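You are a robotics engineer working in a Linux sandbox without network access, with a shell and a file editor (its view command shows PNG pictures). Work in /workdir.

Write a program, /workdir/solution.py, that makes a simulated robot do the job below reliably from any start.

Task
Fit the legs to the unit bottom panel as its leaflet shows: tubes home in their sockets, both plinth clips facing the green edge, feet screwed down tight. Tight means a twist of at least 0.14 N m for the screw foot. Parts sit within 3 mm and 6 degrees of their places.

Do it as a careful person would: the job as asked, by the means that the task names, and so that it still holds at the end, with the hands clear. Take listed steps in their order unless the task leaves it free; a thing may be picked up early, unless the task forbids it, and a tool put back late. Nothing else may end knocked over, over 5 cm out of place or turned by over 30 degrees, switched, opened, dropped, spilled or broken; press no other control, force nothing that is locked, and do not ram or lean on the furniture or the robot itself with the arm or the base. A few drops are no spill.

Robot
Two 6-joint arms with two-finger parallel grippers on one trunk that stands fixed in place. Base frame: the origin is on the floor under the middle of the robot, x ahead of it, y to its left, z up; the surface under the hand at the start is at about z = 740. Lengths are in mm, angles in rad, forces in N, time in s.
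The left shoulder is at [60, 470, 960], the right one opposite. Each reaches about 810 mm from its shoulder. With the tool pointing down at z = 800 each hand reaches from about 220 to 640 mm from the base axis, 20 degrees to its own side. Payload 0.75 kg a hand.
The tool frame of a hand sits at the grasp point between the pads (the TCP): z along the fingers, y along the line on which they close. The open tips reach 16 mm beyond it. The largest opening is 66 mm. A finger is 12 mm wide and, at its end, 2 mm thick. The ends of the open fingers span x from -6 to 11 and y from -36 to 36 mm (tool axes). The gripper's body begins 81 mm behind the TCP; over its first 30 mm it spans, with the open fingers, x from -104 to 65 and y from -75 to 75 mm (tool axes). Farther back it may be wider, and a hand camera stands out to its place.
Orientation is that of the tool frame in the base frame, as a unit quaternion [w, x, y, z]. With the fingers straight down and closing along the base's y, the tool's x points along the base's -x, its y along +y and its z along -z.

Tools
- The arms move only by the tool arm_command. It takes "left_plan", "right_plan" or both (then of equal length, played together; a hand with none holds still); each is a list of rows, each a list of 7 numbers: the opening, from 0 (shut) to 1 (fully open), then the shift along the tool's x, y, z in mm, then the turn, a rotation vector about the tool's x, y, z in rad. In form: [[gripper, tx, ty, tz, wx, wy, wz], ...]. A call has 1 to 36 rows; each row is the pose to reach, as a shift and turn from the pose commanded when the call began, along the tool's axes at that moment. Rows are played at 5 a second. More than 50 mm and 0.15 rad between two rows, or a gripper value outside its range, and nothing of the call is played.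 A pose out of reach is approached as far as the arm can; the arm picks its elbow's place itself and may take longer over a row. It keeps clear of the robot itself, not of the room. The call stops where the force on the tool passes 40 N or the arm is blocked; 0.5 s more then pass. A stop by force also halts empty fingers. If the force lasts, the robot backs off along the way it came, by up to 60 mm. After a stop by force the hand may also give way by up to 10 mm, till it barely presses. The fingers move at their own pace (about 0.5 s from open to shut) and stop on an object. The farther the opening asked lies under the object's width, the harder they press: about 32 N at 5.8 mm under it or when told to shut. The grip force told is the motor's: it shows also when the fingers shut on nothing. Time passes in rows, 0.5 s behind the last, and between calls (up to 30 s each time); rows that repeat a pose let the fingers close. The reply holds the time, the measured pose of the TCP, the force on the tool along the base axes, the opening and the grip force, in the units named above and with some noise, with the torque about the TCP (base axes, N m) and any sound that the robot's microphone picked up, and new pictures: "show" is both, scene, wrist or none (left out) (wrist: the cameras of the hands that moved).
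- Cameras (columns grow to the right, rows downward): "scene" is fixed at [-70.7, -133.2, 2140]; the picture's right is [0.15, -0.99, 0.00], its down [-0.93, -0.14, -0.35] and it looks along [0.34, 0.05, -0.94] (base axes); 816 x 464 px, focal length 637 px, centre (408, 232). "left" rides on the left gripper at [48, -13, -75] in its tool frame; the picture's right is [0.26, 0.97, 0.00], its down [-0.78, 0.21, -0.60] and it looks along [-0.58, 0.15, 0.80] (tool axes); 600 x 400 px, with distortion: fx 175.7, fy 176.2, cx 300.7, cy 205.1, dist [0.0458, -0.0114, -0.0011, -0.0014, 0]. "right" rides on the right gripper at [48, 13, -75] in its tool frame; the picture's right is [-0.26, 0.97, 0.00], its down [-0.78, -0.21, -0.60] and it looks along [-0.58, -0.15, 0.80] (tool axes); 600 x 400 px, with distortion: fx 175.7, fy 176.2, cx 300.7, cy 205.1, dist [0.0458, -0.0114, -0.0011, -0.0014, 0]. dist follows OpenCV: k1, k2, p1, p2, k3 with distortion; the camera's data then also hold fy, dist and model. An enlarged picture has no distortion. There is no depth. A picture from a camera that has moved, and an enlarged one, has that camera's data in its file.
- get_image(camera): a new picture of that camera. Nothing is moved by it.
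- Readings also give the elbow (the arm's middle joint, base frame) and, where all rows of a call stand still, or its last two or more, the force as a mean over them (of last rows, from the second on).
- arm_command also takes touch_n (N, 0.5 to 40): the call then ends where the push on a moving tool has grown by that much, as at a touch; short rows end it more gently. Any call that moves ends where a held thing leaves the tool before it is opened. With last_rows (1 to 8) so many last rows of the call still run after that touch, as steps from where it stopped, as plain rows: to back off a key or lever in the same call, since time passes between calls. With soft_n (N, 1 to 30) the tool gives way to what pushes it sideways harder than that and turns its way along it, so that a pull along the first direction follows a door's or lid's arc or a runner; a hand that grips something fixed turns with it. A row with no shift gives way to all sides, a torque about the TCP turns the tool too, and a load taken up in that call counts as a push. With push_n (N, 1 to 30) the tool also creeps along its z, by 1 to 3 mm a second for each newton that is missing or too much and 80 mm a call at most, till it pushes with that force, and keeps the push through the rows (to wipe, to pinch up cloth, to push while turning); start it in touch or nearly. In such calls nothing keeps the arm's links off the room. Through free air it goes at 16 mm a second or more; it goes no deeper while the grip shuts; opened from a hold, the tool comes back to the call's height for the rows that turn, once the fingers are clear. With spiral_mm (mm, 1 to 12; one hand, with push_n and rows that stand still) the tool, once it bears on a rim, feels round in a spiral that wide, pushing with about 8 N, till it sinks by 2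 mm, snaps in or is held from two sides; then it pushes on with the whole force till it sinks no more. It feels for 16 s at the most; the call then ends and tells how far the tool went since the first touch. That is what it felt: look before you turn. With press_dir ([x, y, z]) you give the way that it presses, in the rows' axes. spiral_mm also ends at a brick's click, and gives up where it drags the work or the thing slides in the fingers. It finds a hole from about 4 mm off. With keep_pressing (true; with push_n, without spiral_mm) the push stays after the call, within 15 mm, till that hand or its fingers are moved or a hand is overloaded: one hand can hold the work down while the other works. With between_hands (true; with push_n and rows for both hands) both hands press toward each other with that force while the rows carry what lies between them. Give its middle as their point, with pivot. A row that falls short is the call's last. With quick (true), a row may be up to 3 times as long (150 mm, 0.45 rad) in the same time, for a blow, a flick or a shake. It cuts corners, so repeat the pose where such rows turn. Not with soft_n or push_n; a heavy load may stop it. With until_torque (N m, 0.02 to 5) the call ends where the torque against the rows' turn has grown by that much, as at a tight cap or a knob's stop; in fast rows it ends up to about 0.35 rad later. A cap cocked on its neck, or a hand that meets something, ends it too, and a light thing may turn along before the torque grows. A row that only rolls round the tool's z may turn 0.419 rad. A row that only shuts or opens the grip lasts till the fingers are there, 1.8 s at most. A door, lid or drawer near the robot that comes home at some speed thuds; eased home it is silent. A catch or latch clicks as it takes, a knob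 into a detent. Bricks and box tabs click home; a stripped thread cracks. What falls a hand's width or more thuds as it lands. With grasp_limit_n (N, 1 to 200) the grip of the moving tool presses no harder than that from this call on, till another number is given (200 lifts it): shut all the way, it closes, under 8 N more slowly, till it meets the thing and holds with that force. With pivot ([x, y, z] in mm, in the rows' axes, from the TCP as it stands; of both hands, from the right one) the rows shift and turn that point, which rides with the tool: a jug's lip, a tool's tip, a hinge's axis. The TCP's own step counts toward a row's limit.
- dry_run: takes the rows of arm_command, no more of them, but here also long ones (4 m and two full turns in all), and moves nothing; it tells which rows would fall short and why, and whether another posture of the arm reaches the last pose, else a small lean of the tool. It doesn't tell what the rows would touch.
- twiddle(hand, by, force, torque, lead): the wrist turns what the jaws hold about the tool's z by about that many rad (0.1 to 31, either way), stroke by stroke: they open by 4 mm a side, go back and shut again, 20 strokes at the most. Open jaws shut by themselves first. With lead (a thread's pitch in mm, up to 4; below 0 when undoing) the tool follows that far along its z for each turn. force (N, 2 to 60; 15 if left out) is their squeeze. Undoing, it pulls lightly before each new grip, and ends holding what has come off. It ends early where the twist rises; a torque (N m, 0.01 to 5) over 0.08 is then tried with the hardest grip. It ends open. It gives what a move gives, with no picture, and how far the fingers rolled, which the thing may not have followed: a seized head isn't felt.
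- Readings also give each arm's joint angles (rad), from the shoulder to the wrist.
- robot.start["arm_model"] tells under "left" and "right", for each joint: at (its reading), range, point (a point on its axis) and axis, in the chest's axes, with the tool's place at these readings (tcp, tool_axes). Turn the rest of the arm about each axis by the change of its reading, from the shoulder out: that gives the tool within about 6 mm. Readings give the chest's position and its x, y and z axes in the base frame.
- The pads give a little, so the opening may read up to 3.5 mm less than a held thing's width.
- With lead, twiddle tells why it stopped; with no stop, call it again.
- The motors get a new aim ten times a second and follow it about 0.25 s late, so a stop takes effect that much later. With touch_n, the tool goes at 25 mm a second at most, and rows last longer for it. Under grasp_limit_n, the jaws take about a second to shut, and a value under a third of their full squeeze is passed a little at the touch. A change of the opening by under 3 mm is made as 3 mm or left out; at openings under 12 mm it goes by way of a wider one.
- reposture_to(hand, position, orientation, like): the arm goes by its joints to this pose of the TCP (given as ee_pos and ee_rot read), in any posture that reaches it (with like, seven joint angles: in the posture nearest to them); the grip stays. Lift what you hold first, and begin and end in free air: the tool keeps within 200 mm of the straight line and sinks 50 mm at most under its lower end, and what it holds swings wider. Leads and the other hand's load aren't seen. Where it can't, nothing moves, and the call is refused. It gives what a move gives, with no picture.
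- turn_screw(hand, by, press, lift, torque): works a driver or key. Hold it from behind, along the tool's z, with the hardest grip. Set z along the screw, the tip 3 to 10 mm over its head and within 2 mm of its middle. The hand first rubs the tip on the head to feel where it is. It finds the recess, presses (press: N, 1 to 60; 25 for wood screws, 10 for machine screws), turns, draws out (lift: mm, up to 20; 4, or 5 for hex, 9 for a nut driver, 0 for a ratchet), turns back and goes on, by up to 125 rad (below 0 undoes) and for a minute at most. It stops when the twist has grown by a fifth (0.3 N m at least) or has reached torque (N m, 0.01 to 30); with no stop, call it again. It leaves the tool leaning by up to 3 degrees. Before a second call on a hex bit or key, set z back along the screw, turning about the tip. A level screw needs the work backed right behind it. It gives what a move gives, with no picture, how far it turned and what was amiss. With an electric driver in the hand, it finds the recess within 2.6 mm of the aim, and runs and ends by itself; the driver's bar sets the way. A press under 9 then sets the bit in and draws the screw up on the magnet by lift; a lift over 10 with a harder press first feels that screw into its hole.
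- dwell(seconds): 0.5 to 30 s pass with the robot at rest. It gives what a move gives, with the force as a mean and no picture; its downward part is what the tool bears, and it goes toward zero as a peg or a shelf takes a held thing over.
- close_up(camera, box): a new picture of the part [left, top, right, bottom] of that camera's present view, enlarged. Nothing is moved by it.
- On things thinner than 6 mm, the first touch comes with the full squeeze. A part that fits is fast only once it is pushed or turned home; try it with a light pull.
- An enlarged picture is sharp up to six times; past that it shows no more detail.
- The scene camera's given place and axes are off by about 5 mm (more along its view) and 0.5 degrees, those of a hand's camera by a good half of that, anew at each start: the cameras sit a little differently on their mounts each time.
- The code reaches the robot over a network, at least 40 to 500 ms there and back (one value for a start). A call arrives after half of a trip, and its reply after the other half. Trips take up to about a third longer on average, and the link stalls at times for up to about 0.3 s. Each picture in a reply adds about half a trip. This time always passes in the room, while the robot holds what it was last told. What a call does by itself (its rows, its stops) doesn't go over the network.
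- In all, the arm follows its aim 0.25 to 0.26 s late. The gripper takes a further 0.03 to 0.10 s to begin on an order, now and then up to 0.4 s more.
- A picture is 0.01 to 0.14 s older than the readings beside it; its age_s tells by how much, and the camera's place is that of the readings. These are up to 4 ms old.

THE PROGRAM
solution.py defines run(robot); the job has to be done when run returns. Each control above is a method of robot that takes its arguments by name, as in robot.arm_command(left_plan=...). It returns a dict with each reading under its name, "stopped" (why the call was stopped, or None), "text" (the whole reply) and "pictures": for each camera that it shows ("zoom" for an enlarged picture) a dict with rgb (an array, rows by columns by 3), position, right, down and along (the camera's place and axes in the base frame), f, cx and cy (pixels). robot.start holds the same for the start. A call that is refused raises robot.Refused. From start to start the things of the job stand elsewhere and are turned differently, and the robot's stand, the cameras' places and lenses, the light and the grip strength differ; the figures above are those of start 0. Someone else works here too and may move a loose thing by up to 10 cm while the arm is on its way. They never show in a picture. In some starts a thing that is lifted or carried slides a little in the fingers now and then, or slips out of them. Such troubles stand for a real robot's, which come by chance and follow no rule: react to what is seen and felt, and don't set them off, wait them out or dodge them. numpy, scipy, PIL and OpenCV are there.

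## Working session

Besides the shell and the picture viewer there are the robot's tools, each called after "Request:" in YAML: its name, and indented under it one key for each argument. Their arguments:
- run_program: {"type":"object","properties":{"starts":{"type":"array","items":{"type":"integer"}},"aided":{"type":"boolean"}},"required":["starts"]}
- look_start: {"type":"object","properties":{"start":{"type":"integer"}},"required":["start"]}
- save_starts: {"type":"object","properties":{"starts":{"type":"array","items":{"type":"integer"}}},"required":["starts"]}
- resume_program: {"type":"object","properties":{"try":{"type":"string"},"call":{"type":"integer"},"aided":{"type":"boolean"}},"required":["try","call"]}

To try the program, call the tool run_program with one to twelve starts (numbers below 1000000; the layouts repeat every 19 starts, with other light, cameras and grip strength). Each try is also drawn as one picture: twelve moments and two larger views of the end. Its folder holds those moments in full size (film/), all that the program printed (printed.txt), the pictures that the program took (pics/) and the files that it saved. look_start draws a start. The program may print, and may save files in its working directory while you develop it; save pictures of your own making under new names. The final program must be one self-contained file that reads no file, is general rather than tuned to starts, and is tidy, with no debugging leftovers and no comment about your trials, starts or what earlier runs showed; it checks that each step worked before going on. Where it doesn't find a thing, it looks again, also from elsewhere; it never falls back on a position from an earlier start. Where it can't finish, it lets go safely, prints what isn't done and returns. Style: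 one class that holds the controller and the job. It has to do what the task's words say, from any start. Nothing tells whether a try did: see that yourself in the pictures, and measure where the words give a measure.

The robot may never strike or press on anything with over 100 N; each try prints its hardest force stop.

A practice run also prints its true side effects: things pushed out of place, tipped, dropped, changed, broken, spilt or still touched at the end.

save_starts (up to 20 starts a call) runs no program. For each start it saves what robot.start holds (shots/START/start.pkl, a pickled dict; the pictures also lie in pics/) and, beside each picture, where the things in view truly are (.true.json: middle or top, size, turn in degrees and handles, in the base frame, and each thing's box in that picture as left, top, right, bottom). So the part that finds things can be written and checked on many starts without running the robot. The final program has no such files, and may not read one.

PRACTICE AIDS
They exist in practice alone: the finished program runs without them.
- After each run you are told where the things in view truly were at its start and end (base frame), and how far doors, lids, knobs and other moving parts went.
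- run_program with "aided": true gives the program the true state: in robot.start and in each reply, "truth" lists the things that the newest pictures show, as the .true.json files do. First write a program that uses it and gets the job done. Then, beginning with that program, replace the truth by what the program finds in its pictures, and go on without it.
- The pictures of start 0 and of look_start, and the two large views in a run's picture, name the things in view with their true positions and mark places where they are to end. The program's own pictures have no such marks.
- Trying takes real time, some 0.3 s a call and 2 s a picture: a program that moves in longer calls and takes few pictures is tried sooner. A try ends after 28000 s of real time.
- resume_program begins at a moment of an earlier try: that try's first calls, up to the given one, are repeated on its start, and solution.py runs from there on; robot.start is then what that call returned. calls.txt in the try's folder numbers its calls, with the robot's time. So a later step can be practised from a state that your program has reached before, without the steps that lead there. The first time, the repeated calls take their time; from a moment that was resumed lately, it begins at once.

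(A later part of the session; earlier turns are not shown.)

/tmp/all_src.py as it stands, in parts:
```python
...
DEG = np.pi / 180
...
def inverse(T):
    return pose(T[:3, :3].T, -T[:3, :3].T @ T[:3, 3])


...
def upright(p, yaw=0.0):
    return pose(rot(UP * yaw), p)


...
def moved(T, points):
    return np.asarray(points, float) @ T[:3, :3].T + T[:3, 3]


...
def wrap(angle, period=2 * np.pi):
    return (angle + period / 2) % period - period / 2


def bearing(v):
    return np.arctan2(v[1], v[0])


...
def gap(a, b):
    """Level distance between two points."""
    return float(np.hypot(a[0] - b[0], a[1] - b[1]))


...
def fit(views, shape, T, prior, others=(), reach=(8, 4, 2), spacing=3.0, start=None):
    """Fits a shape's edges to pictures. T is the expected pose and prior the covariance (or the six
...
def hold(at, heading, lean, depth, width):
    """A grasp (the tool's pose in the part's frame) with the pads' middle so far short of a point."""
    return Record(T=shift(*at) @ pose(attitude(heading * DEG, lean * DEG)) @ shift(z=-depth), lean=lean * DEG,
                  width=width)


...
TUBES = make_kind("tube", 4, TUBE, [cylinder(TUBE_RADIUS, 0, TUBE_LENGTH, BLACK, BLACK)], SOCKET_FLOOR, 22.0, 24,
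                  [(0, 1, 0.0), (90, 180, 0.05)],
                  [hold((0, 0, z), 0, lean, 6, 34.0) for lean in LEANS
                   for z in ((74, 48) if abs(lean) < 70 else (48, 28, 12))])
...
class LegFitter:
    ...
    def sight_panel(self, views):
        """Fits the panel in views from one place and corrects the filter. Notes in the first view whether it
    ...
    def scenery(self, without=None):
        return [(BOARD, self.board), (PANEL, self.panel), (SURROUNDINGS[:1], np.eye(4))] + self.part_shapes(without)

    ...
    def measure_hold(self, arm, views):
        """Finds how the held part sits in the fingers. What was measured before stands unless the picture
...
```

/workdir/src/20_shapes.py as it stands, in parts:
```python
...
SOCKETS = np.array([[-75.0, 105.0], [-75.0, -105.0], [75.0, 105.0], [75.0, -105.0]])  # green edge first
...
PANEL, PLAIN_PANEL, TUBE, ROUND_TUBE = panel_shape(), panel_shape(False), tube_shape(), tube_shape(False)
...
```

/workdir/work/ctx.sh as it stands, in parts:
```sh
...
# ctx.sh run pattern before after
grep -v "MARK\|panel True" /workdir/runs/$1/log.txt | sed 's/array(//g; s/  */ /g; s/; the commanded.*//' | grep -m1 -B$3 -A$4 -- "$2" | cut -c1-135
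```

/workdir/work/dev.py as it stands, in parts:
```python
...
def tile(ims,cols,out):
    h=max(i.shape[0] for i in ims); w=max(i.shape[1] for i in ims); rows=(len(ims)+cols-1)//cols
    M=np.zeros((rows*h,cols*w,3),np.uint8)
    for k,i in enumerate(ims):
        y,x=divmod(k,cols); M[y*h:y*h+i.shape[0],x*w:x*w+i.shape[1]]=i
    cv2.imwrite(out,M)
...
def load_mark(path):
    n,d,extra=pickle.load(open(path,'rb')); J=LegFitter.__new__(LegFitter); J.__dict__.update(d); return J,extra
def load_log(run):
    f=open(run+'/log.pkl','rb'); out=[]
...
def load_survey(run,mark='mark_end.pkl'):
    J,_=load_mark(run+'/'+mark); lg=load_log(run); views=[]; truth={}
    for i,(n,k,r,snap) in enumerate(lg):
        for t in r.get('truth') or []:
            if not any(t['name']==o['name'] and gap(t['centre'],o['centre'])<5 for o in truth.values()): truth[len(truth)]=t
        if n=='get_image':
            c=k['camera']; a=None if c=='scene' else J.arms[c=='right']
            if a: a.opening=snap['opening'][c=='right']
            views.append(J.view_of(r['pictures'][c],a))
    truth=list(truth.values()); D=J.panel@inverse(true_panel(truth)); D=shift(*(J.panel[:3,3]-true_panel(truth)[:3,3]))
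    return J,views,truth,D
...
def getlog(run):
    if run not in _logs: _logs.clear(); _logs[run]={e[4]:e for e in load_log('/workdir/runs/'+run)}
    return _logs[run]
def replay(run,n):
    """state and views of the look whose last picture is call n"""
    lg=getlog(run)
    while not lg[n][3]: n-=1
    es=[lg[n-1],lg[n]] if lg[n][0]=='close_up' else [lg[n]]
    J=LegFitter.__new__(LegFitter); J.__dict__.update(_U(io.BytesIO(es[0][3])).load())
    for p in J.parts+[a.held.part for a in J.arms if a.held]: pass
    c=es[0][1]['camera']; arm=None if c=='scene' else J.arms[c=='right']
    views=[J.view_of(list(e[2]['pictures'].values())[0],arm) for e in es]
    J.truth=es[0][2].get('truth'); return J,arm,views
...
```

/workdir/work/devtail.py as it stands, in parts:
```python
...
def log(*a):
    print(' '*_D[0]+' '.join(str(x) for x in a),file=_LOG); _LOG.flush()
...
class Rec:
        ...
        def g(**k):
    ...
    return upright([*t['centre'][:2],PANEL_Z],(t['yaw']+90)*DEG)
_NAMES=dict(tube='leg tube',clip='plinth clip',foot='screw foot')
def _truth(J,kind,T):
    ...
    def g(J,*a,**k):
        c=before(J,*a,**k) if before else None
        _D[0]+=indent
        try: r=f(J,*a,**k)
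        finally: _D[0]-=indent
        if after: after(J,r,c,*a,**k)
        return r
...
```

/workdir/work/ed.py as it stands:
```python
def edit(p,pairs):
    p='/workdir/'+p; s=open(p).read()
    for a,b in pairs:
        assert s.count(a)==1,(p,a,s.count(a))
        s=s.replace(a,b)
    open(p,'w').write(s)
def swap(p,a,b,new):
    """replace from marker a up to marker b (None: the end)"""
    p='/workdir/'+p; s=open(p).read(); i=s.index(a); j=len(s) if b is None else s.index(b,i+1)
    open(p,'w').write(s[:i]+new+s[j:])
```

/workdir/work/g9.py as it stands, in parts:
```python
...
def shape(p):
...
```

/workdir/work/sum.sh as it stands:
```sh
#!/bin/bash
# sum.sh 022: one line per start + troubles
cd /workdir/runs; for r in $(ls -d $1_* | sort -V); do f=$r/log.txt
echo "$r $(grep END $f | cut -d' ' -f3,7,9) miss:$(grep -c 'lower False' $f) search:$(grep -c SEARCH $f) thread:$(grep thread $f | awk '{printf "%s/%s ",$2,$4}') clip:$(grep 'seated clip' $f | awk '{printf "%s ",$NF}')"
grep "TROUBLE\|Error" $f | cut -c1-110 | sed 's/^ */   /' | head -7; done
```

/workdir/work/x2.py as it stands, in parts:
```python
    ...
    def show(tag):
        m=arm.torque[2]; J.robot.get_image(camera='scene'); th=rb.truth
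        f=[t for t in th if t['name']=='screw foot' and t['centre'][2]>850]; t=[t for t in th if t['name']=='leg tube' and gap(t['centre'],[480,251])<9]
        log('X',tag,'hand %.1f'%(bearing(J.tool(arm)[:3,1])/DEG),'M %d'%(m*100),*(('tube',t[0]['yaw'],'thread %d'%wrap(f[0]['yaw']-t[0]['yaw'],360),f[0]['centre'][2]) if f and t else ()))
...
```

```bash
cd /workdir && work/sum.sh 022; grep -v "MARK\|panel True\| other\|opening\|settle" runs/022_start11/log.txt | sed 's/array(//g; s/  */ /g; s/; the commanded.*//' | cut -c1-130 | sed -n 11,70p
```

```text
022_start2 451 854.4 84 miss:1 search:1 thread:-1.0/-0.0 0.0/0.1 -1.0/0.0  clip:0.3 0.1 
   TROUBLE #425 the fingers missed a foot
   TROUBLE #441 no foot is within reach
   TROUBLE #443 no foot is within reach
   TROUBLE #445 no foot is within reach
   TROUBLE #447 no foot is within reach
   TROUBLE #449 no foot is within reach
   TROUBLE #451 no foot is within reach
022_start3 521 854.1 68 miss:1 search:0 thread:0.0/0.7 0.0/0.8 0.0/0.3 -1.0/-0.4  clip:-2.6 0.9 
022_start4 587 885.6 59 miss:7 search:0 thread:0.0/-0.1 0.0/3.3 0.0/1.3 0.0/-0.3  clip:-2.6 -1.1 
   TROUBLE #105 the tube does not go on
022_start5 462 838.5 83 miss:0 search:1 thread:-1.0/0.6 -1.0/4.1 0.0/0.5  clip:-0.8 0.1 
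   TROUBLE #179 the fingers missed a foot
   TROUBLE #451 no foot is within reach
   TROUBLE #454 no foot is within reach
   TROUBLE #456 no foot is within reach
   TROUBLE #458 no foot is within reach
   TROUBLE #460 no foot is within reach
   TROUBLE #462 no foot is within reach
022_start6 639 1026.0 84 miss:3 search:1 thread:-1.0/-0.1 0.0/2.9 0.0/-0.6 0.0/-0.3  clip:-0.0 0.2 
   TROUBLE #184 the fingers missed a clip
   TROUBLE #190 a clip is not where it was
022_start8 536 964.3 76 miss:0 search:0 thread:0.0/0.1 0.0/-0.3 1.0/0.3 0.0/-0.6  clip:-0.6 -0.1 
   TROUBLE #281 the panel is not where it was
022_start9 579 975.9 92 miss:0 search:0 thread:0.0/0.1 -1.0/0.3 -1.0/-0.0 1.0/0.4  clip:-0.4 3.3 
022_start10 556 1181.9 107 miss:0 search:1 thread:-1.0/-0.4 0.0/-1.0 -1.0/-0.1 0.0/0.3  clip:0.4 0.9 
   TROUBLE #24 something has been moved
022_start11 320 656.7 105 miss:8 search:1 thread: clip:-0.1 
   TROUBLE #104 the tube does not go on
   TROUBLE #241 the clip does not show in the fingers
   TROUBLE #255 a clip is not where it was
   TROUBLE #313 no clip is within reach
   TROUBLE #316 no clip is within reach
   TROUBLE #318 no clip is within reach
   TROUBLE #320 no clip is within reach
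022_start12 575 1016.3 171 miss:0 search:2 thread:1.0/-0.4 0.0/4.9 1.0/0.2  clip:1.9 0.0 
   TROUBLE #515 a foot is not where it was
   TROUBLE #553 no foot is within reach
   TROUBLE #567 no foot is within reach
   TROUBLE #569 no foot is within reach
   TROUBLE #571 no foot is within reach
   TROUBLE #573 no foot is within reach
   TROUBLE #575 no foot is within reach
022_start15 607 1151.0 81 miss:0 search:1 thread:0.0/2.1 0.0/4.3 0.0/-0.2 -1.0/0.0  clip:-1.8 -0.2 
   TROUBLE #134 the fingers missed a clip
   TROUBLE #141 a clip is not where it was
022_start16 553 1082.2 63 miss:0 search:0 thread:-1.0/0.2 -1.0/0.3 0.0/-0.4 1.0/-0.2  clip:0.4 -0.6 
BRING tube 3
 plan ('left', 'lean 10 w 34', 'cost 21.5', [536.8, 322.7, 797.1]), '->', None, [411.5, -1.1, 815. ]))
 refit tube 0.89 0.93/297 [ 0.8 0.5 -0.2 -0.1 -0.2 -0. ] err[ 0.6 -1.2 -0. ] tilt 0/0 yawerr -12.0
 hold 0.89/290 [ 0.2 0.7 0.1 0.3 -0.4 0. ] err[ 0.5 -1. 0.2] tilt 0/1 yawerr -11.9
 put_down #31
 hold 0.89/295 [ 0. 0. -0.1 0. 0. 0. ] err[-0.5 -0.2 -0.1] tilt 0/0 yawerr -11.7
 refit tube 0.87 0.91/301 [ 0. 0.4 -0.3 0.3 -0.4 0. ] err[-0.4 0.4 -0.3] tilt 0/0 yawerr -11.1
 plan ('right', 'lean 20 w 34', 'cost 4.9', [411.2, -0.9, 814.7]), '->', 3, None)
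 refit tube 0.90 0.93/339 [ 0.5 0.7 0.1 0. -0.2 -0. ] err[-0.1 0.5 -0.2] tilt 0/0 yawerr -11.1
 hold 0.87/381 [-0.3 0.5 0.3 0.1 0.1 -0. ] err[-0.5 0.2 0.6] tilt 0/0 yawerr -11.2
 hex err[-0.7 0.1 0.7] tilt 0/0 yawerr 0.5
 put_on #52
 hold 0.90/384 [ 0. 0. -0.2 0. -0. -0. ] err[-0.9 -0.4 -0.3] tilt 0/0 yawerr 8.9
 run_up 1 [-0.1 0. 0.7 0.4]
 #58 lower False tube [ 3.8 0.6 19.1 1.4] F [ 0.1 1.3 10.2]
 hold 0.89/379 [-3.6 -0.7 0.1 -0.6 3.1 0. ] err[ 0.1 -0.9 -0.3] tilt 2/3 yawerr 9.2
 run_up 3 [ 0.1 -0.6 -0.9 0.2]
 #65 lower False tube [ 0.7 -0.4 20. 0.5] F [-0.9 0.3 2.6]
 hold 0.88/381 [-0. -0. -0. -0. 0. 0.] err[-0.7 -0.2 -0.1] tilt 0/1 yawerr 9.2
 run_up 4 [0.6 2.4 0.7 0.2]
 #73 lower False tube [ 1.2 0.4 19.7 0.3] F [-0.7 -0.6 5.1]
 hold 0.88/384 [-0. -0.1 -0. -0.1 0. 0. ] err[ 0. -0.6 0.2] tilt 0/1 yawerr 9.9
 run_up 4 [-0.5 1.3 0.1 0.1]
 #81 lower False tube [ 2.7 3.2 21.9 0.5] F [-0.1 1.2 6.7]
 hold 0.88/399 [-0.3 -0.1 0. -0.1 0.2 0. ] err[ 0.1 -0.3 -0.8] tilt 0/1 yawerr 9.9
 run_up 3 [-0.7 0.1 -0.9 0.2]
 #88 lower False tube [ 0.4 -0.4 20.3 0.4] F [0. 0.1 3. ]
 hold 0.87/386 [-0.1 -0. 0. -0. 0.1 0. ] err[-0.6 -0.8 -0.2] tilt 0/1 yawerr 9.7
 run_up 3 [-0.7 -0. -0.9 0.1]
 #95 lower False tube [ 1.2 -0.3 19.7 0.4] F [-0.2 0.9 3.4]
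 hold 0.89/390 [-0. -0. -0. -0. 0. 0.] err[-0. -0.5 -0.1] tilt 0/1 yawerr 10.3
 run_up 4 [-1.2 0.8 0.2 0.3]
 #103 lower False tube [ 1.2 0.1 19.6 0.3] F [0.4 0.5 4.3]
TROUBLE #104 the tube does not go on
RECOVER
 put_down #108
 hold 0.86/414 [-0.2 -0.1 -0.1 -0.1 0.1 0. ] err[0.1 0.2 0.3] tilt 0/1 yawerr 9.9
 refit tube 0.90 0.91/375 [-1.4 0.1 -0.3 0.1 -0.1 -0. ] err[-0.8 0.1 -0.3] tilt 0/0 yawerr 9.9
BRING tube 3
 plan ('right', 'lean 20 w 34', 'cost 4.9', [410.4, -35.6, 814.7]), '->', 3, None)
 refit tube 0.90 0.92/351 [-0. 0. -0. 0. -0. -0.] err[-0.8 0.2 -0.4] tilt 0/0 yawerr 9.9
 hold 0.91/337 [ -1.3 0.7 -29.9 0.3 0.8 0. ] err[-2. 0.2 0.6] tilt 0/0 yawerr 14.7
 hex err[-1.1 0.2 0.2] tilt 0/0 yawerr -3.9
 put_on #125
 hold 0.96/315 [ 0.1 -0.1 -0. -0.1 -0.1 0. ] err[ 0. -0.8 -0.2] tilt 0/0 yawerr -3.9
 run_up 2 [-0.3 0.3 0.8 0.3]
 #133 lower True tube [4.5 2.9 5.7 1.6] F [0.6 1.4 7.2]
 refit tube 0.89 0.93/257 [ 0.9 -0.6 -0.7 -0.2 -0.5 0. ] err[-0.3 -0.1 -0.7] tilt 0/0 yawerr -0.0
 seated tube True [ 1. 0.5 -0.7] yaw 60.0
BRING tube 1
 plan ('left', 'lean 50 w 34', 'cost 13.7', [429.6, 369.6, 796.2]), '->', 1, None)
 #141 panel False 0.98 0.98/132 [-0. 0.3 0.1 -0. -0.1 -0. ]
 refit tube 0.88 0.88/457 [-3. -2.1 1.1 -1.2 0.6 0. ] err[-2. -2.6 0.2] tilt 0/0 yawerr 26.0
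 #147 panel False 0.93 0.95/95 [-3. -0.9 1. -0.8 -0.3 0. ]
 hold 0.90/320 [ 1. 0.8 0.5 0.5 -0.2 0. ] err[-1.3 -1.8 0.4] tilt 0/1 yawerr 26.0
 hex err[-1.3 -1.5 0.4] tilt 1/1 yawerr -0.3
 put_on #147
 hold 0.99/304 [ 0.2 0.3 -0.2 0.2 -0.1 -0. ] err[-1.1 -1.2 -0.4] tilt 0/1 yawerr -0.8
 run_up 4 [1.2 2.5 1.5 0.3]
 #155 lower False tube [ 0.8 1.2 20.5 0.3] F [-0.1 -1.4 3.1]
```

```bash
cd /workdir && cat > work/show.sh <<'E'
#!/bin/bash
# show.sh run from to : terse log lines
grep -v "MARK\|panel True\| other\|opening\|settle" /workdir/runs/$1/log.txt | sed 's/array(//g; s/  */ /g; s/; the commanded.*//; s/\[ /[/g' | cut -c1-120 | sed -n "$2,$3p"
E
chmod +x work/show.sh; work/show.sh 022_start11 96 150; echo; work/show.sh 022_start4 11 60 | grep -v run_up | head -40
```

```text
 run_up 3 [0.2 0.7 -1.2 0.2]
 #208 lower True tube [0.8 -0.2 -0.6 0.3] F [1.6 0.2 2.6]
 refit tube 0.94 0.96/275 [0.5 -1.1 -1.1 -0.4 -0.2 -0. ] err[0.5 0.2 -1.1] tilt 0/0 yawerr 0.1
 seated tube True [1.2 -0.1 -1.1] yaw 60.0
BRING clip 1
 plan ('left', 'lean 10 w 3', 'cost 29.7', [366.6, 285.1, 764.5]), '->', None, [411.4, -37. , 783. ]))
 refit clip 0.89 0.95/563 [-1.6 -0.1 0.6 -0.7 -0.8 -0.2] err[-0.6 -3. -0. ] tilt 0/0 yawerr 0.4
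 hold 0.72/393 [0.1 0.2 1.5 -0.5 -1.1 0.2] err[1. -2.9 1.6] tilt 1/0 yawerr 0.5
 put_down #222
 hold 0.75/347 [-0. 0.1 -0.1 -0.1 0. -0. ] err[2.9 2.3 0.5] tilt 0/2 yawerr 0.0
 refit clip 0.74 0.80/439 [0.3 -2.1 -1. -1. -0. 0.1] err[2.2 1.4 -1. ] tilt 1/0 yawerr 0.2
 plan ('right', 'lean 0 w 43', 'cost 10.7', [412.3, -38.7, 782. ]), '->', 1, None)
 refit clip 0.69 0.80/489 [-0.6 -0.6 1.4 0.4 0.2 -0. ] err[2. 0.2 0.5] tilt 0/0 yawerr 0.1
 hold 0.27/591 [-1.3 1.8 10. 0.1 -0.2 -2.3] err[2.7 2.6 21. ] tilt 0/44 yawerr -0.2
TROUBLE #241 the clip does not show in the fingers
RECOVER
 put_down #245
 hold 0.63/555 [5.5 1.3 -0.8 13.8 -35.5 -7.5] err[2.8 -0.4 1.8] tilt 39/41
 refit clip 0.23 0.26/531 [-1.2 1.5 0.4 -0.9 -0.3 -0.1] err[106.9 95. 18. ] tilt 0/90 yawerr 11.1
 refit clip 0.24 0.28/536 [-0.6 2.5 1.9 -0.7 -1.6 1.5] err[106.9 95. 18. ] tilt 0/90 yawerr 11.1
TROUBLE #255 a clip is not where it was
RECOVER
BRING clip 1
 LOOK_ON clip 1
 refit clip 0.31 0.36/187 [-0.2 0.8 -4.4 -0.3 0.6 5.1] err[114.4 -13.9 48. ] tilt 0/90 yawerr -9.0
 SEARCH [0, 0, 1]
 found clip 0.37 [605.6 -163.2 794.6] up 0.0
 plan ('left', 'lean 10 w 43', 'cost 35.7', [376.9, 176.8, 765.3]), '->', None, [410.8, -35.3, 783. ]))
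 refit clip 0.86 0.94/676 [0.9 0.3 -0.1 0.1 1. -0.5] err[-1.5 3.6 0.3] tilt 1/0 yawerr 0.3
 hold 0.78/646 [-0.8 -0.2 -0.8 0. 1.1 0.2] err[-2.4 3.1 0.2] tilt 2/0 yawerr -0.1
 put_down #281
 hold 0.79/602 [-0. -0. -0.1 -0. 0. -0.1] err[-3.5 4. 0.2] tilt 0/3 yawerr -1.0
 refit clip 0.81 0.88/559 [0.5 -1.4 0.3 0.1 0.8 0.5] err[-2.5 3.3 0.4] tilt 0/0 yawerr -0.6
 plan ('right', 'lean 10 w 43', 'cost 10.2', [411.7, -33.9, 783.4]), '->', 1, None)
 refit clip 0.46 0.56/559 [-0.6 -0.7 -1.4 0.7 3.4 -0.2] err[-1.8 4.1 -0.6] tilt 4/0 yawerr -0.8
 hold 0.53/602 [-0.7 0. 0.7 -1.1 -4.2 0.4] err[-1.6 1.7 -0.2] tilt 0/0 yawerr 0.5
 put_on #301
 hold 0.83/669 [-0.2 -0. -0. 0. 0.2 -0.1] err[2.1 -0.8 -0.4] tilt 0/1 yawerr 0.4
 refit tube 0.95 0.95/102 [-0.2 -0.1 0. -0.9 1.5 -0. ] err[-0.5 -0.4 -2.1] tilt 1/0 yawerr -0.0
 run_up 2 [-0.2 -0.2 0.1 0.4]
 #309 lower True clip [-0.4 -0.8 0. 0.5] F [1.3 3.5 5.9]
 refit clip 0.86 0.90/436 [-0.3 -0.4 -0.9 0.1 0. -0.1] err[2.1 -0.9 -0.9] tilt 0/0 yawerr -0.1
 seated clip True [0.4 -1.3 -0.9] yaw -0.1
BRING clip 0
 plan None
TROUBLE #313 no clip is within reach
RECOVER
BRING clip 0
 plan None
TROUBLE #316 no clip is within reach
RECOVER
BRING clip 0
 plan None
TROUBLE #318 no clip is within reach
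RECOVER

BRING tube 0
 plan ('left', 'lean 40 w 34', 'cost 9.5', [524.1, 366.3, 798. ]), '->', 0, None)
 refit tube 0.84 0.84/445 [-2.2 -4.5 -1.4 -1. -0.6 -0. ] err[1.3 -2.8 -0.5] tilt 0/0 yawerr 14.0
 #29 panel False 0.98 0.98/109 [-1.2 -4.7 -2.7 -0.6 -0. 0. ]
 hold 0.89/300 [-0.3 -0.1 0.5 0. -0.2 -0. ] err[1.8 -2.6 -0.7] tilt 0/1 yawerr 14.1
 hex err[1.6 -2.3 -0.7] tilt 0/1 yawerr 0.6
 put_on #29
 hold 0.91/267 [1. -0.3 -4.5 0.3 -1.1 -0. ] err[1.4 -2.1 -0. ] tilt 1/1 yawerr 2.0
 #37 lower True tube [0.5 -1. 1.7 0.9] F [0.5 1.2 3.5]
 refit tube 0.95 0.95/362 [-1. -1.7 -0.9 -0.3 0. -0. ] err[2. -1.5 -0.9] tilt 0/0 yawerr -0.1
 seated tube True [-1. 1.7 -0.9] yaw -120.0
BRING tube 2
 plan ('left', 'lean 20 w 34', 'cost 4.4', [510.4, 245.1, 795.6]), '->', 2, None)
 refit tube 0.89 0.93/339 [-1.5 3.2 1.1 -0.5 0.6 0. ] err[0.7 -1. -0.3] tilt 0/0 yawerr 30.0
 hold 0.86/399 [-0.3 -0.9 0.6 -0.2 -0.2 -0. ] err[1.7 -0.9 -0.1] tilt 0/0 yawerr -29.9
 hex err[1.6 -0.6 -0. ] tilt 0/0 yawerr 0.2
 put_on #50
 hold 0.85/396 [-0.1 0.2 -0.8 -0. 0.1 0. ] err[1. -0.9 -0.5] tilt 0/0 yawerr 4.9
 #57 lower False tube [3.9 -6.2 18.6 1.5] F [1.7 -3.3 8.9]
 hold 0.83/397 [2.3 5.3 0.1 4.6 -1.8 -0. ] err[1.8 -1.3 -0.2] tilt 3/4 yawerr 6.3
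 #65 lower False tube [3.6 -4.7 18.9 1.3] F [-0.7 3.7 8.5]
 hold 0.89/336 [1.7 5.4 0.2 5.6 -1.4 0. ] err[2.4 -1.9 -0.7] tilt 5/4 yawerr 7.0
 #72 lower False tube [3.2 -4.5 19. 1.1] F [-1. 4.3 10.3]
 hold 0.80/333 [1.6 3.9 0. 2.3 -1.4 -0. ] err[2.2 -1.7 -0.3] tilt 2/2 yawerr 7.8
 #81 lower False tube [1.8 -2.2 19. 1.1] F [-3.5 7.2 10.3]
 hold 0.78/349 [0.3 0.3 -0.1 0.2 -0.2 -0. ] err[2.6 -1.8 -0.5] tilt 0/1 yawerr 8.7
 #88 lower False tube [-0.3 -1.2 21.1 0.7] F [2.2 -0.3 3.6]
 hold 0.78/351 [-0.2 -0.2 -0.1 -0.1 0.1 0. ] err[2.1 -0.8 -0.2] tilt 0/0 yawerr 7.9
 #96 lower False tube [0.6 -1.4 19.5 0.2] F [-0.4 0.3 3.8]
 hold 0.85/352 [-0.1 -0.2 -0. -0.1 0.1 0. ] err[3. -1.3 -0.5] tilt 0/1 yawerr 8.1
 #104 lower False tube [-0.1 -0.8 20.5 0.6] F [1. -1.4 4.4]
TROUBLE #105 the tube does not go on
RECOVER
 put_down #108
 hold 0.82/390 [-0.2 -0. 0.1 -0.1 0.2 0. ] err[2.4 -0.6 -0.4] tilt 0/0 yawerr 8.7
 refit tube 0.91 0.92/419 [0.5 -0.2 -0.4 0.2 -0.1 0. ] err[1.9 -0.9 -0.4] tilt 0/0 yawerr 8.1
BRING tube 2
 plan ('right', 'lean 20 w 34', 'cost 4.1', [331.7, -6. , 814.6]), '->', 2, None)
 refit tube 0.91 0.93/337 [0.3 1. 0.3 -0.4 0.2 -0. ] err[1.3 -0.7 -0.1] tilt 0/0 yawerr 8.1
 hold 0.89/381 [0.1 -0.8 0.5 -0.2 -0.3 0. ] err[1. 0.1 0.6] tilt 0/1 yawerr 7.9
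```

```bash
cd /workdir && ls runs/022_start11 | head -30; ls runs/022_start11/pics | wc -l; cat work/v7.py; cat work/s1.py; sed -n 236,260p runs/022_start11/calls.txt | cut -c1-150
```

```text
calls.txt
film
film.png
log.pkl
log.txt
mark_117.pkl
mark_137.pkl
mark_169.pkl
mark_191.pkl
mark_20.pkl
mark_212.pkl
mark_231.pkl
mark_270.pkl
mark_290.pkl
mark_313.pkl
mark_316.pkl
mark_318.pkl
mark_320.pkl
mark_40.pkl
mark_end.pkl
pics
printed.txt
solution.py
240
# v7.py run:n ...  close-up of a look with the nearest part fitted (left: plain, right: overlay)
exec(open('/workdir/work/dev.py').read())
ims=[]
for a in sys.argv[1:]:
    run,n=a.split(':'); J,arm,views=replay(run,int(n)); J.sight_panel(views); z=views[-1]
    p=min(J.parts,key=lambda p:np.linalg.norm(project(z,moved(J.where(p),p.kind.middle))-z.size/2))
    T=J.where(p); f=locate(views,p.kind.outline,T,level_doubt(p.kind,T,4,.1,1.5),J.scenery(p)); print(a,p.kind.name,round(f.share,2),twist_of(inverse(T)@f.T))
    im=bright(z,.7); e=visible_edges(z,p.kind.outline,f.T,J.scenery(p),1.5); tg,nm,st=match_edges(z,e,f.T,3); px=project(z,moved(f.T,e.points)); miss=((tg-px)*nm).sum(1)
    for (u,v),s,m in zip(px,st,miss): cv2.circle(im,(int(u),int(v)),1,(0,255,0) if s>.06 and abs(m)<1.5 else (255,0,0) if s<=.06 else (0,0,255),-1)
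    s=600/max(im.shape); ims.append(cv2.resize(im,None,fx=s,fy=s,interpolation=cv2.INTER_AREA))
tile(ims,3,'work/a.png')
# s1.py run first last kind x y : identification scores near a spot, from the get_image views between two calls
exec(open('/workdir/work/dev.py').read())
def gather(run,a,b):
    lg=getlog(run); ns=[n for n in range(a,b+1) if lg[n][0]=='get_image' and lg[n][1]['camera']!='scene']
    J,_,vs=replay(run,ns[-1]); views=[]
    for n in ns:
        K,arm,v=replay(run,n); K.sight_panel(v); views.append(v[0])
    return J,views
if __name__=='__main__':
    run,a,b,name,x,y=sys.argv[1:]; kind={k.name:k for k in KINDS}[name]; at=np.array([float(x),float(y),749])
    J,views=gather(run,int(a),int(b)); J.parts=[p for p in J.parts if gap(J.where(p)[:3,3],at)>45]
    known=[(PANEL[1:],J.panel),(LEAFLET,J.leaflet)]+J.part_shapes(); images=[search_images(v,known,kind.cue) for v in views]
    print([np.round(s[:2]).tolist() for s in J.likely_spots(views,images,kind,(shift(470),(290,620)))[:6]]); ims=[]
    for rest in kind.rests:
        m=J.identify(views,images,kind,at,rest); f=fit(m.views,kind.outline,m.T,level_doubt(kind,m.T,4.0,0.15),J.scenery(),(4,2))
        print('up %.1f score %.2f'%(rest.T[2,2],m.score+rest.rarity),moved(m.T,kind.middle),'share %.2f %.2f'%(f.share,f.presence))
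        for v in m.views[:4]:
            im=draw(v,[(kind.outline,f.T)],4,J.scenery(),spacing=4); u,w=(project(v,at+[0,0,20])*4).astype(int); im=cv2.copyMakeBorder(im,150,150,150,150,0); ims.append(im[w:w+240,u:u+300][:,:])
    tile(ims,4,'work/a.png')
236 464.6 s arm_command
237 466.9 s arm_command
238 468.7 s arm_command
239 471.0 s arm_command
240 471.4 s get_image
241 472.1 s close_up
242 474.5 s arm_command
243 477.6 s arm_command
244 479.8 s arm_command
245 480.3 s get_image
246 484.3 s arm_command
247 484.8 s get_image
248 485.4 s close_up
249 494.5 s arm_command
250 495.9 s arm_command
251 499.3 s arm_command
252 501.1 s arm_command
253 503.1 s arm_command
254 503.5 s get_image
255 504.2 s close_up
256 506.4 s arm_command
257 508.8 s arm_command
258 511.7 s arm_command
259 512.2 s get_image
260 516.1 s arm_command
```

```bash
cd /workdir && cat > work/v8.py <<'E'
# v8.py run n... : plain pictures of calls
exec(open('/workdir/work/dev.py').read())
run=sys.argv[1]; lg=getlog(run); ims=[]
for n in sys.argv[2:]:
    p=list(lg[int(n)][2]['pictures'].values())[0]; im=((p['rgb'][:,:,::-1]/255.)**.75*255).astype(np.uint8); s=min(600/im.shape[1],400/im.shape[0]); im=cv2.resize(im,None,fx=s,fy=s,interpolation=cv2.INTER_AREA)
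    cv2.putText(im,n,(5,20),0,.7,(0,0,255),2); ims.append(im)
tile(ims,3 if len(ims)>4 else 2,'work/a.png')
E
python3 work/v8.py 022_start11 233 240 245 247 254 259; python3 - <<'E'
exec(open('/workdir/work/dev.py').read())
lg=getlog('022_start11')
for n in range(232,260):
    e=lg[n]; r=e[2]
    print(n,e[0],r.get('right_opening'),r.get('right_ee_pos'),[(np.round(t['centre']).tolist(),t['tilt']) for t in r.get('truth') or [] if t['name']=='plinth clip'] if e[0]=='get_image' else '', r['text'][-90:] if 'thud' in r['text'] else '')
E
```

```text
232 arm_command 61.6 [275.3, -500.8, 1023.2]  
233 arm_command 61.6 [412.8, -35.7, 868.3]  
234 get_image None None [([408.0, -38.0, 783.0], 0), ([376.0, 175.0, 765.0], 0)] 
235 close_up None None  
236 arm_command 65.5 [412.9, -35.8, 868.3]  
237 arm_command 65.5 [417.6, -37.3, 789.5]  
238 arm_command 40.9 [417.3, -37.4, 788.7]  
239 arm_command 40.9 [417.4, -37.9, 822.1]  
240 get_image None None [([406.0, -40.0, 806.0], 44), ([376.0, 175.0, 765.0], 0)] 
241 close_up None None  
242 arm_command 40.9 [417.9, -37.6, 823.4]  
243 arm_command 40.9 [417.5, -37.4, 937.3]  
244 arm_command 40.9 [520.0, -136.9, 948.8]  
245 get_image None None [([512.0, -136.0, 930.0], 60), ([376.0, 175.0, 765.0], 0)] 
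246 arm_command 40.9 [417.4, -28.8, 816.6]  
247 get_image None None [([406.0, -31.0, 801.0], 41), ([376.0, 175.0, 765.0], 0)] 
248 close_up None None  
249 arm_command 40.9 [356.2, -105.9, 821.0]  
250 arm_command 40.9 [360.4, -101.4, 809.3]  
251 arm_command 40.9 [362.2, -100.3, 792.1]  
252 arm_command 65.8 [358.7, -98.5, 794.0]  
253 arm_command 65.8 [355.0, -113.4, 872.5]  
254 get_image None None [([302.0, -130.0, 765.0], 90), ([376.0, 175.0, 765.0], 0)] 
255 close_up None None  
256 arm_command 65.8 [355.4, -113.7, 873.4]  
257 arm_command 65.8 [334.7, -137.5, 941.0]  
258 arm_command 65.8 [527.4, -135.6, 956.3]  
259 get_image None None [([302.0, -130.0, 765.0], 90), ([376.0, 175.0, 765.0], 0)] Traceback (most recent call last):
  File "/workdir/work/v8.py", line 5, in <module>
    p=list(lg[int(n)][2]['pictures'].values())[0]; im=((p['rgb'][:,:,::-1]/255.)**.75*255).astype(np.uint8); s=min(600/im.shape[1],400/im.shape[0]); im=cv2.resize(im,None,fx=s,fy=s,interpolation=cv2.INTER_AREA)
      ~~~~~~~~~~~~~~~~~~~~~~~~~~~~~~~~~~~~~~~~^^^
IndexError: list index out of range
```

View /workdir/work/a.png

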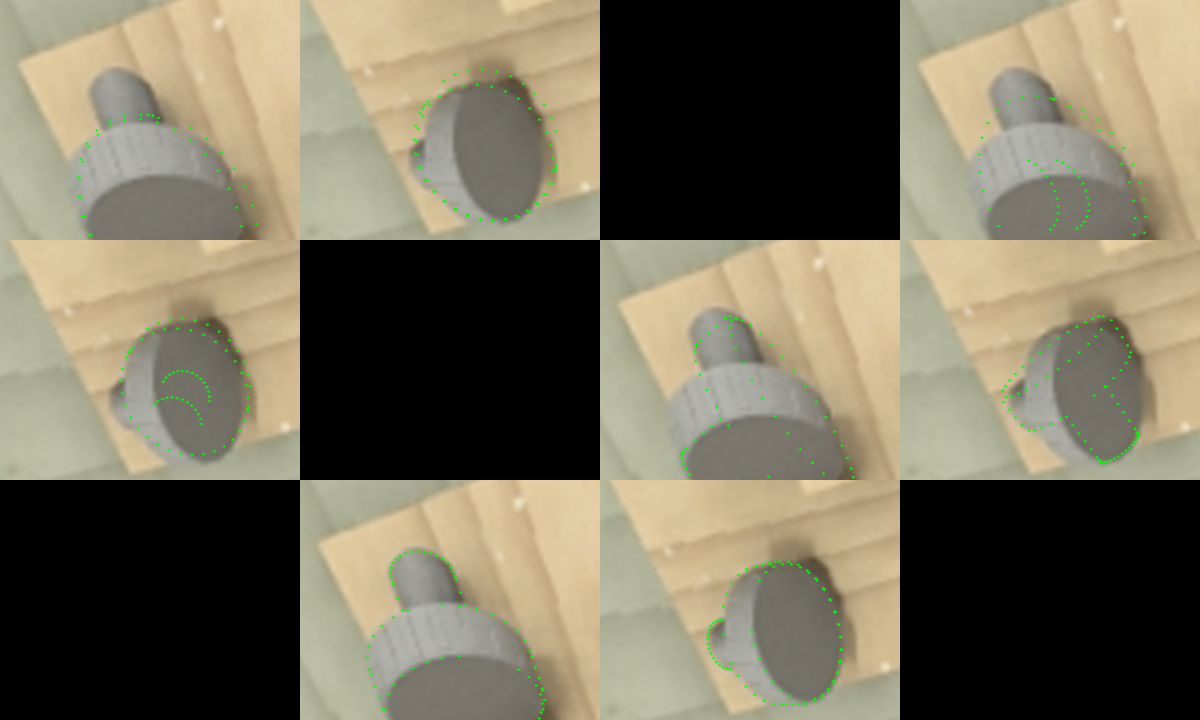

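```bash
cd /workdir && python3 work/v8.py 022_start11 234 240 245 247 254 259
```

```text
(no output)
```

View /workdir/work/a.png

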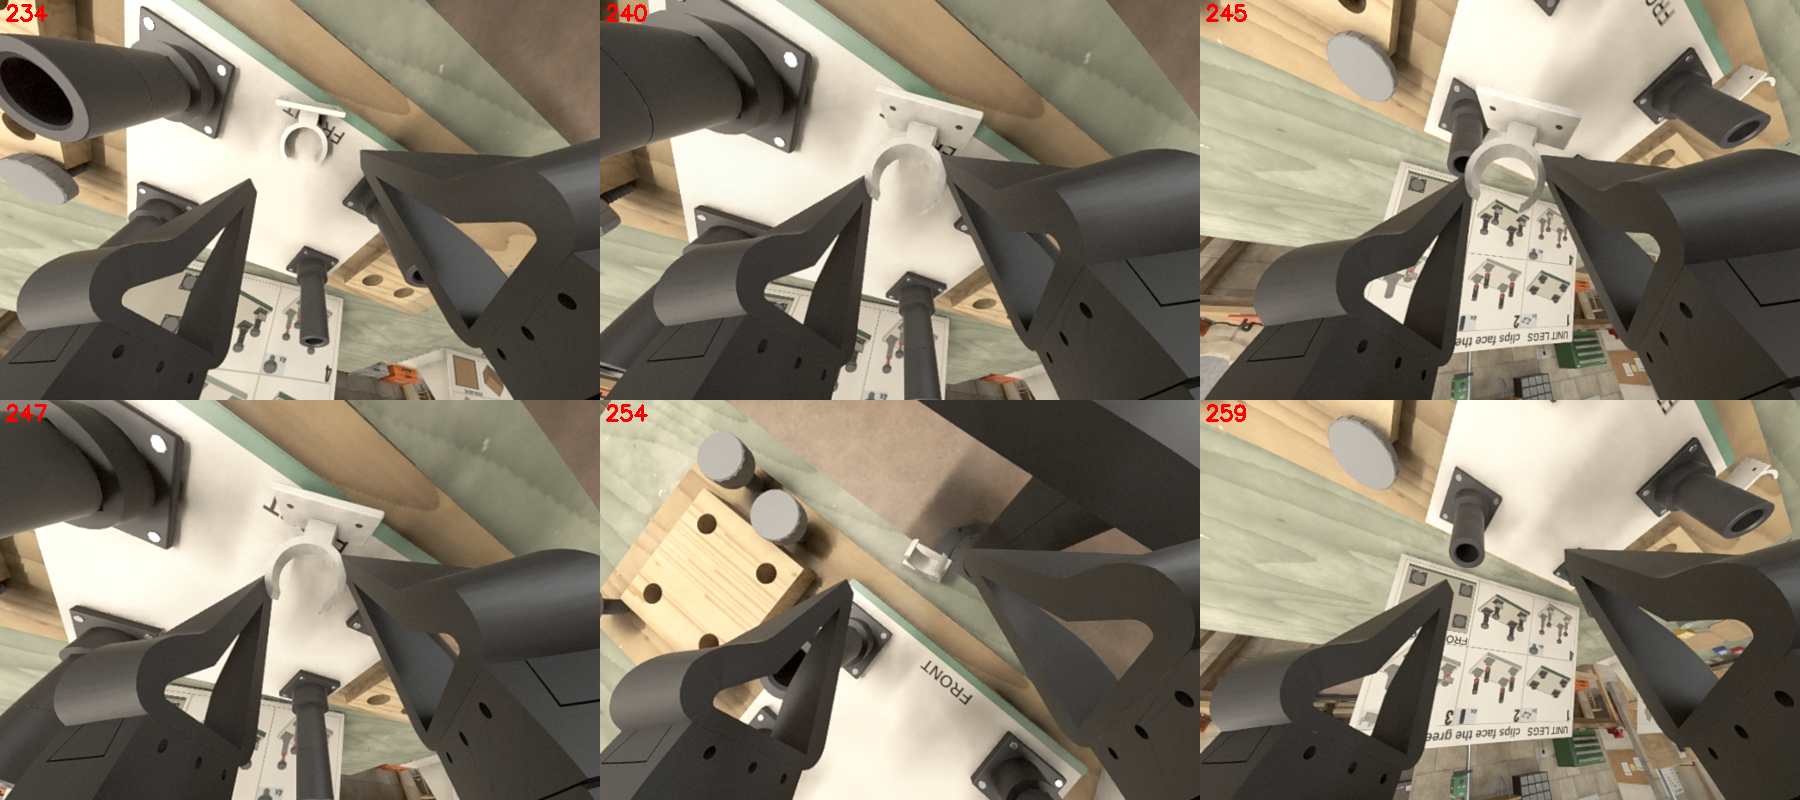

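```bash
cd /workdir
cat work/par.sh; nproc; cat > work/h3.py <<'E'
# hexagon measure at the socket
exec(open('/workdir/work/dev.py').read())
run=sys.argv[1]; lg=getlog(run)
for n,e in lg.items():
    if e[0]!='close_up': continue
    J,arm,views=replay(run,n)
    if not arm or not arm.held or arm.held.part.kind is not TUBES: continue
    T=views[0].T@arm.held.from_camera; p=moved(inverse(J.panel),T[:3,3])
    at=min(gap(p,s) for s in SOCKETS)<15
    J.sight_panel(views)
    try: J.measure_hold(arm,views)
    except Trouble: continue
    T=views[0].T@arm.held.from_camera
    t=min([t for t in J.truth if t['name']=='leg tube'],key=lambda t:np.linalg.norm(t['centre']-moved(T,TUBES.middle)))
    if T[2,2]<.9 or t['tilt']>3: continue
    err=lambda T:wrap(bearing(T[:3,0])/DEG-t['yaw']-90,60)
    prior = np.array([1.5, 1.5, 1.5, 0.02, 0.02, 0.25])
    fs=[fit(views, TUBE, T @ upright([0, 0, 0], a * DEG), prior, J.scenery(arm.held.part), (10, 5, 3), 1.5) for a in (0, 20, 40)]
    f=max(fs,key=lambda f:f.share)
    print(run[4:],n,'sock' if at else 'free','lean %d'%(arm.held.hold.lean/DEG),'h %d'%p[2],'before %.1f after %.1f'%(err(T),err(f.T)),' '.join('%.1f/%.2f'%(err(g.T),g.share) for g in fs))
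E
ls runs | grep 022 | xargs -P 8 -I{} sh -c 'OMP_NUM_THREADS=1 python3 work/h3.py {} > /tmp/h3_{}.txt 2>&1'; cat /tmp/h3_022*.txt | grep sock | awk '{a=$11<0?-$11:$11; n++; if(a>2) print} END{print n}'; echo; cat /tmp/h3_022*.txt | grep free | awk '{a=$11<0?-$11:$11; n++; if(a>2) print} END{print n}'
```

```text
#!/bin/bash
# par.sh script args...: runs the script on two halves of the args
s=$1; shift; n=$#; h=$(( (n+1)/2 )); a=("$@")
(OMP_NUM_THREADS=1 OPENBLAS_NUM_THREADS=1 python3 $s "${a[@]:0:h}" > /tmp/o1 2>&1 & OMP_NUM_THREADS=1 OPENBLAS_NUM_THREADS=1 python3 $s "${a[@]:h}" > /tmp/o2 2>&1; wait); cat /tmp/o1 /tmp/o2
2
```

```bash
cd /workdir && tail -n 5 /tmp/h3_022_start4.txt; ls /tmp/h3_*
```

```text
                         ~~~~^^^^^^^^^^^^^^^^^^^^^^^^^^^^^^^^^^
  File "/tmp/all_src.py", line 237, in cast
    tone[k] = s.side + np.outer((s.facing @ T[2, :3]).clip(0, 1)[face[hit]], np.subtract(s.top, s.side))
                                 ^^^^^^^^
AttributeError: 'types.SimpleNamespace' object has no attribute 'facing'
/tmp/h3_022_start10.txt
/tmp/h3_022_start11.txt
/tmp/h3_022_start12.txt
/tmp/h3_022_start15.txt
/tmp/h3_022_start16.txt
/tmp/h3_022_start2.txt
/tmp/h3_022_start3.txt
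/tmp/h3_022_start4.txt
/tmp/h3_022_start5.txt
/tmp/h3_022_start6.txt
/tmp/h3_022_start8.txt
/tmp/h3_022_start9.txt
```

```bash
cd /workdir && python3 - <<'E'
exec(open('work/ed.py').read())
edit('work/dev.py',[("    for p in J.parts+[a.held.part for a in J.arms if a.held]: pass\n","    fresh(J)\n"),
("J.__dict__.update(d); return J\ndef bright","J.__dict__.update(d); return fresh(J)\ndef fresh(J):\n    for a in J.arms:\n        if a.held: k=a.held.part.kind; a.held.shape=TUBE if k is TUBES and len(a.held.shape[0].outline)==6 else k.outline\n    for p in J.parts+[a.held.part for a in J.arms if a.held]:\n        if p.failures.shape[1]!=len(p.kind.holds): p.failures=np.zeros((2,len(p.kind.holds)))\n    return J\ndef bright")])
E
cat > work/each.sh <<'E'
#!/bin/bash
# each.sh script prefix: runs script for each run of a batch, 2 at a time; output in /tmp/e_*.txt, concatenated to /tmp/e.txt
cd /workdir; rm -f /tmp/e_*.txt; ls runs | grep "^$2" | xargs -P 2 -I{} sh -c "OMP_NUM_THREADS=1 OPENBLAS_NUM_THREADS=1 python3 $1 {} > /tmp/e_{}.txt 2>&1"; cat /tmp/e_*.txt > /tmp/e.txt
E
chmod +x work/each.sh; time work/each.sh work/h3.py 022; for w in sock free; do grep $w /tmp/e.txt | awk '{a=$11<0?-$11:$11; n++; if(a>2) print} END{print n}'; done
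```

```text
start16 74 sock lean 20 h 51 before 0.3 after 3.4 -1.1/0.94 3.4/0.96 -7.4/0.93
63
start11 125 free lean 20 h 37 before 14.7 after -3.7 4.4/0.85 19.7/0.84 -3.7/0.94
start15 71 free lean 20 h 17 before -1.1 after 2.3 -0.1/0.85 2.3/0.91 -26.3/0.87
start16 29 free lean 0 h 17 before 1.1 after -16.4 -1.0/0.67 16.0/0.68 -16.4/0.69
start3 29 free lean 0 h 16 before 0.1 after 15.6 1.2/0.67 15.6/0.70 -15.7/0.69
start6 32 free lean 0 h 19 before -11.6 after 2.2 -5.5/0.87 2.2/0.92 15.0/0.87
63
real	0m54.361s
user	1m38.263s
sys	0m2.534s
```

```bash
cd /workdir && grep "start4 \|start11 \|start6 " /tmp/e.txt | grep sock | cut -c6- | head -40
```

```text
11 55 sock lean 20 h 52 before 8.9 after 1.9 1.9/0.94 22.6/0.84 0.4/0.93
11 61 sock lean 20 h 39 before 9.2 after 0.1 0.1/0.94 29.0/0.84 -0.2/0.93
11 68 sock lean 20 h 42 before 9.2 after -0.5 -0.5/0.94 -29.8/0.85 -0.7/0.93
11 76 sock lean 20 h 42 before 9.9 after 0.2 0.6/0.91 -29.5/0.82 0.2/0.92
11 84 sock lean 20 h 46 before 9.9 after 0.9 0.9/0.94 29.1/0.86 0.4/0.94
11 91 sock lean 20 h 45 before 9.7 after -0.3 -0.3/0.93 -28.7/0.85 -0.6/0.93
11 98 sock lean 20 h 45 before 10.3 after 0.7 0.7/0.94 26.0/0.86 0.4/0.93
11 128 sock lean 20 h 50 before -3.9 after -0.7 -0.7/0.96 6.7/0.93 -23.6/0.87
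11 150 sock lean 50 h 49 before -0.8 after -0.6 -0.6/0.99 0.1/0.98 -0.6/0.99
11 158 sock lean 50 h 39 before -0.6 after -0.6 -0.7/0.97 -0.6/0.97 -0.8/0.97
11 180 sock lean 40 h 51 before -0.1 after 0.6 0.6/0.98 9.7/0.88 -22.9/0.79
11 202 sock lean 20 h 51 before -0.4 after 1.6 1.6/0.89 17.4/0.84 -12.3/0.87
4 32 sock lean 40 h 50 before 2.0 after -0.1 0.1/0.90 -0.3/0.88 -0.1/0.92
4 53 sock lean 20 h 52 before 4.9 after 1.4 1.4/0.88 25.2/0.82 -1.9/0.86
4 75 sock lean 20 h 43 before 7.8 after -0.7 0.2/0.83 29.0/0.78 -0.7/0.85
4 84 sock lean 20 h 43 before 8.7 after -0.1 -0.1/0.82 26.1/0.74 -0.6/0.81
4 91 sock lean 20 h 45 before 7.9 after -0.3 -0.3/0.81 26.1/0.75 -1.2/0.81
4 99 sock lean 20 h 43 before 8.1 after -1.1 -1.1/0.89 26.1/0.81 -1.4/0.88
4 131 sock lean 20 h 48 before -0.2 after 1.2 -0.5/0.93 1.2/0.94 -3.8/0.93
4 155 sock lean 20 h 47 before 0.0 after -0.6 -0.6/0.94 12.0/0.90 -5.8/0.92
4 177 sock lean 20 h 49 before 0.6 after 0.3 0.3/0.89 20.3/0.86 -23.7/0.86
6 51 sock lean 29 h 51 before 0.6 after -0.0 0.6/0.92 13.2/0.87 -0.0/0.93
6 73 sock lean 29 h 51 before 1.3 after 0.7 1.0/0.87 1.1/0.86 0.7/0.87
6 102 sock lean 29 h 47 before 1.4 after 1.4 1.4/0.87 11.9/0.83 0.1/0.86
6 124 sock lean 20 h 51 before 0.4 after -0.1 0.1/0.95 4.0/0.94 -0.1/0.95
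```

```bash
cd /workdir && python3 work/s1.py 022_start11 261 270 clip 302 -130; python3 - <<'E'
import cv2
im=cv2.imread('/workdir/work/a.png'); print(im.shape)
E
```

```text
[[302.0, -152.0], [390.0, -64.0], [550.0, -368.0], [518.0, -240.0], [398.0, -240.0], [406.0, -24.0]]
(800, 1800, 3)Traceback (most recent call last):
  File "/workdir/work/s1.py", line 15, in <module>
    m=J.identify(views,images,kind,at,rest); f=fit(m.views,kind.outline,m.T,level_doubt(kind,m.T,4.0,0.15),J.scenery(),(4,2))
                                                   ^^^^^^^
AttributeError: 'types.SimpleNamespace' object has no attribute 'views'
```

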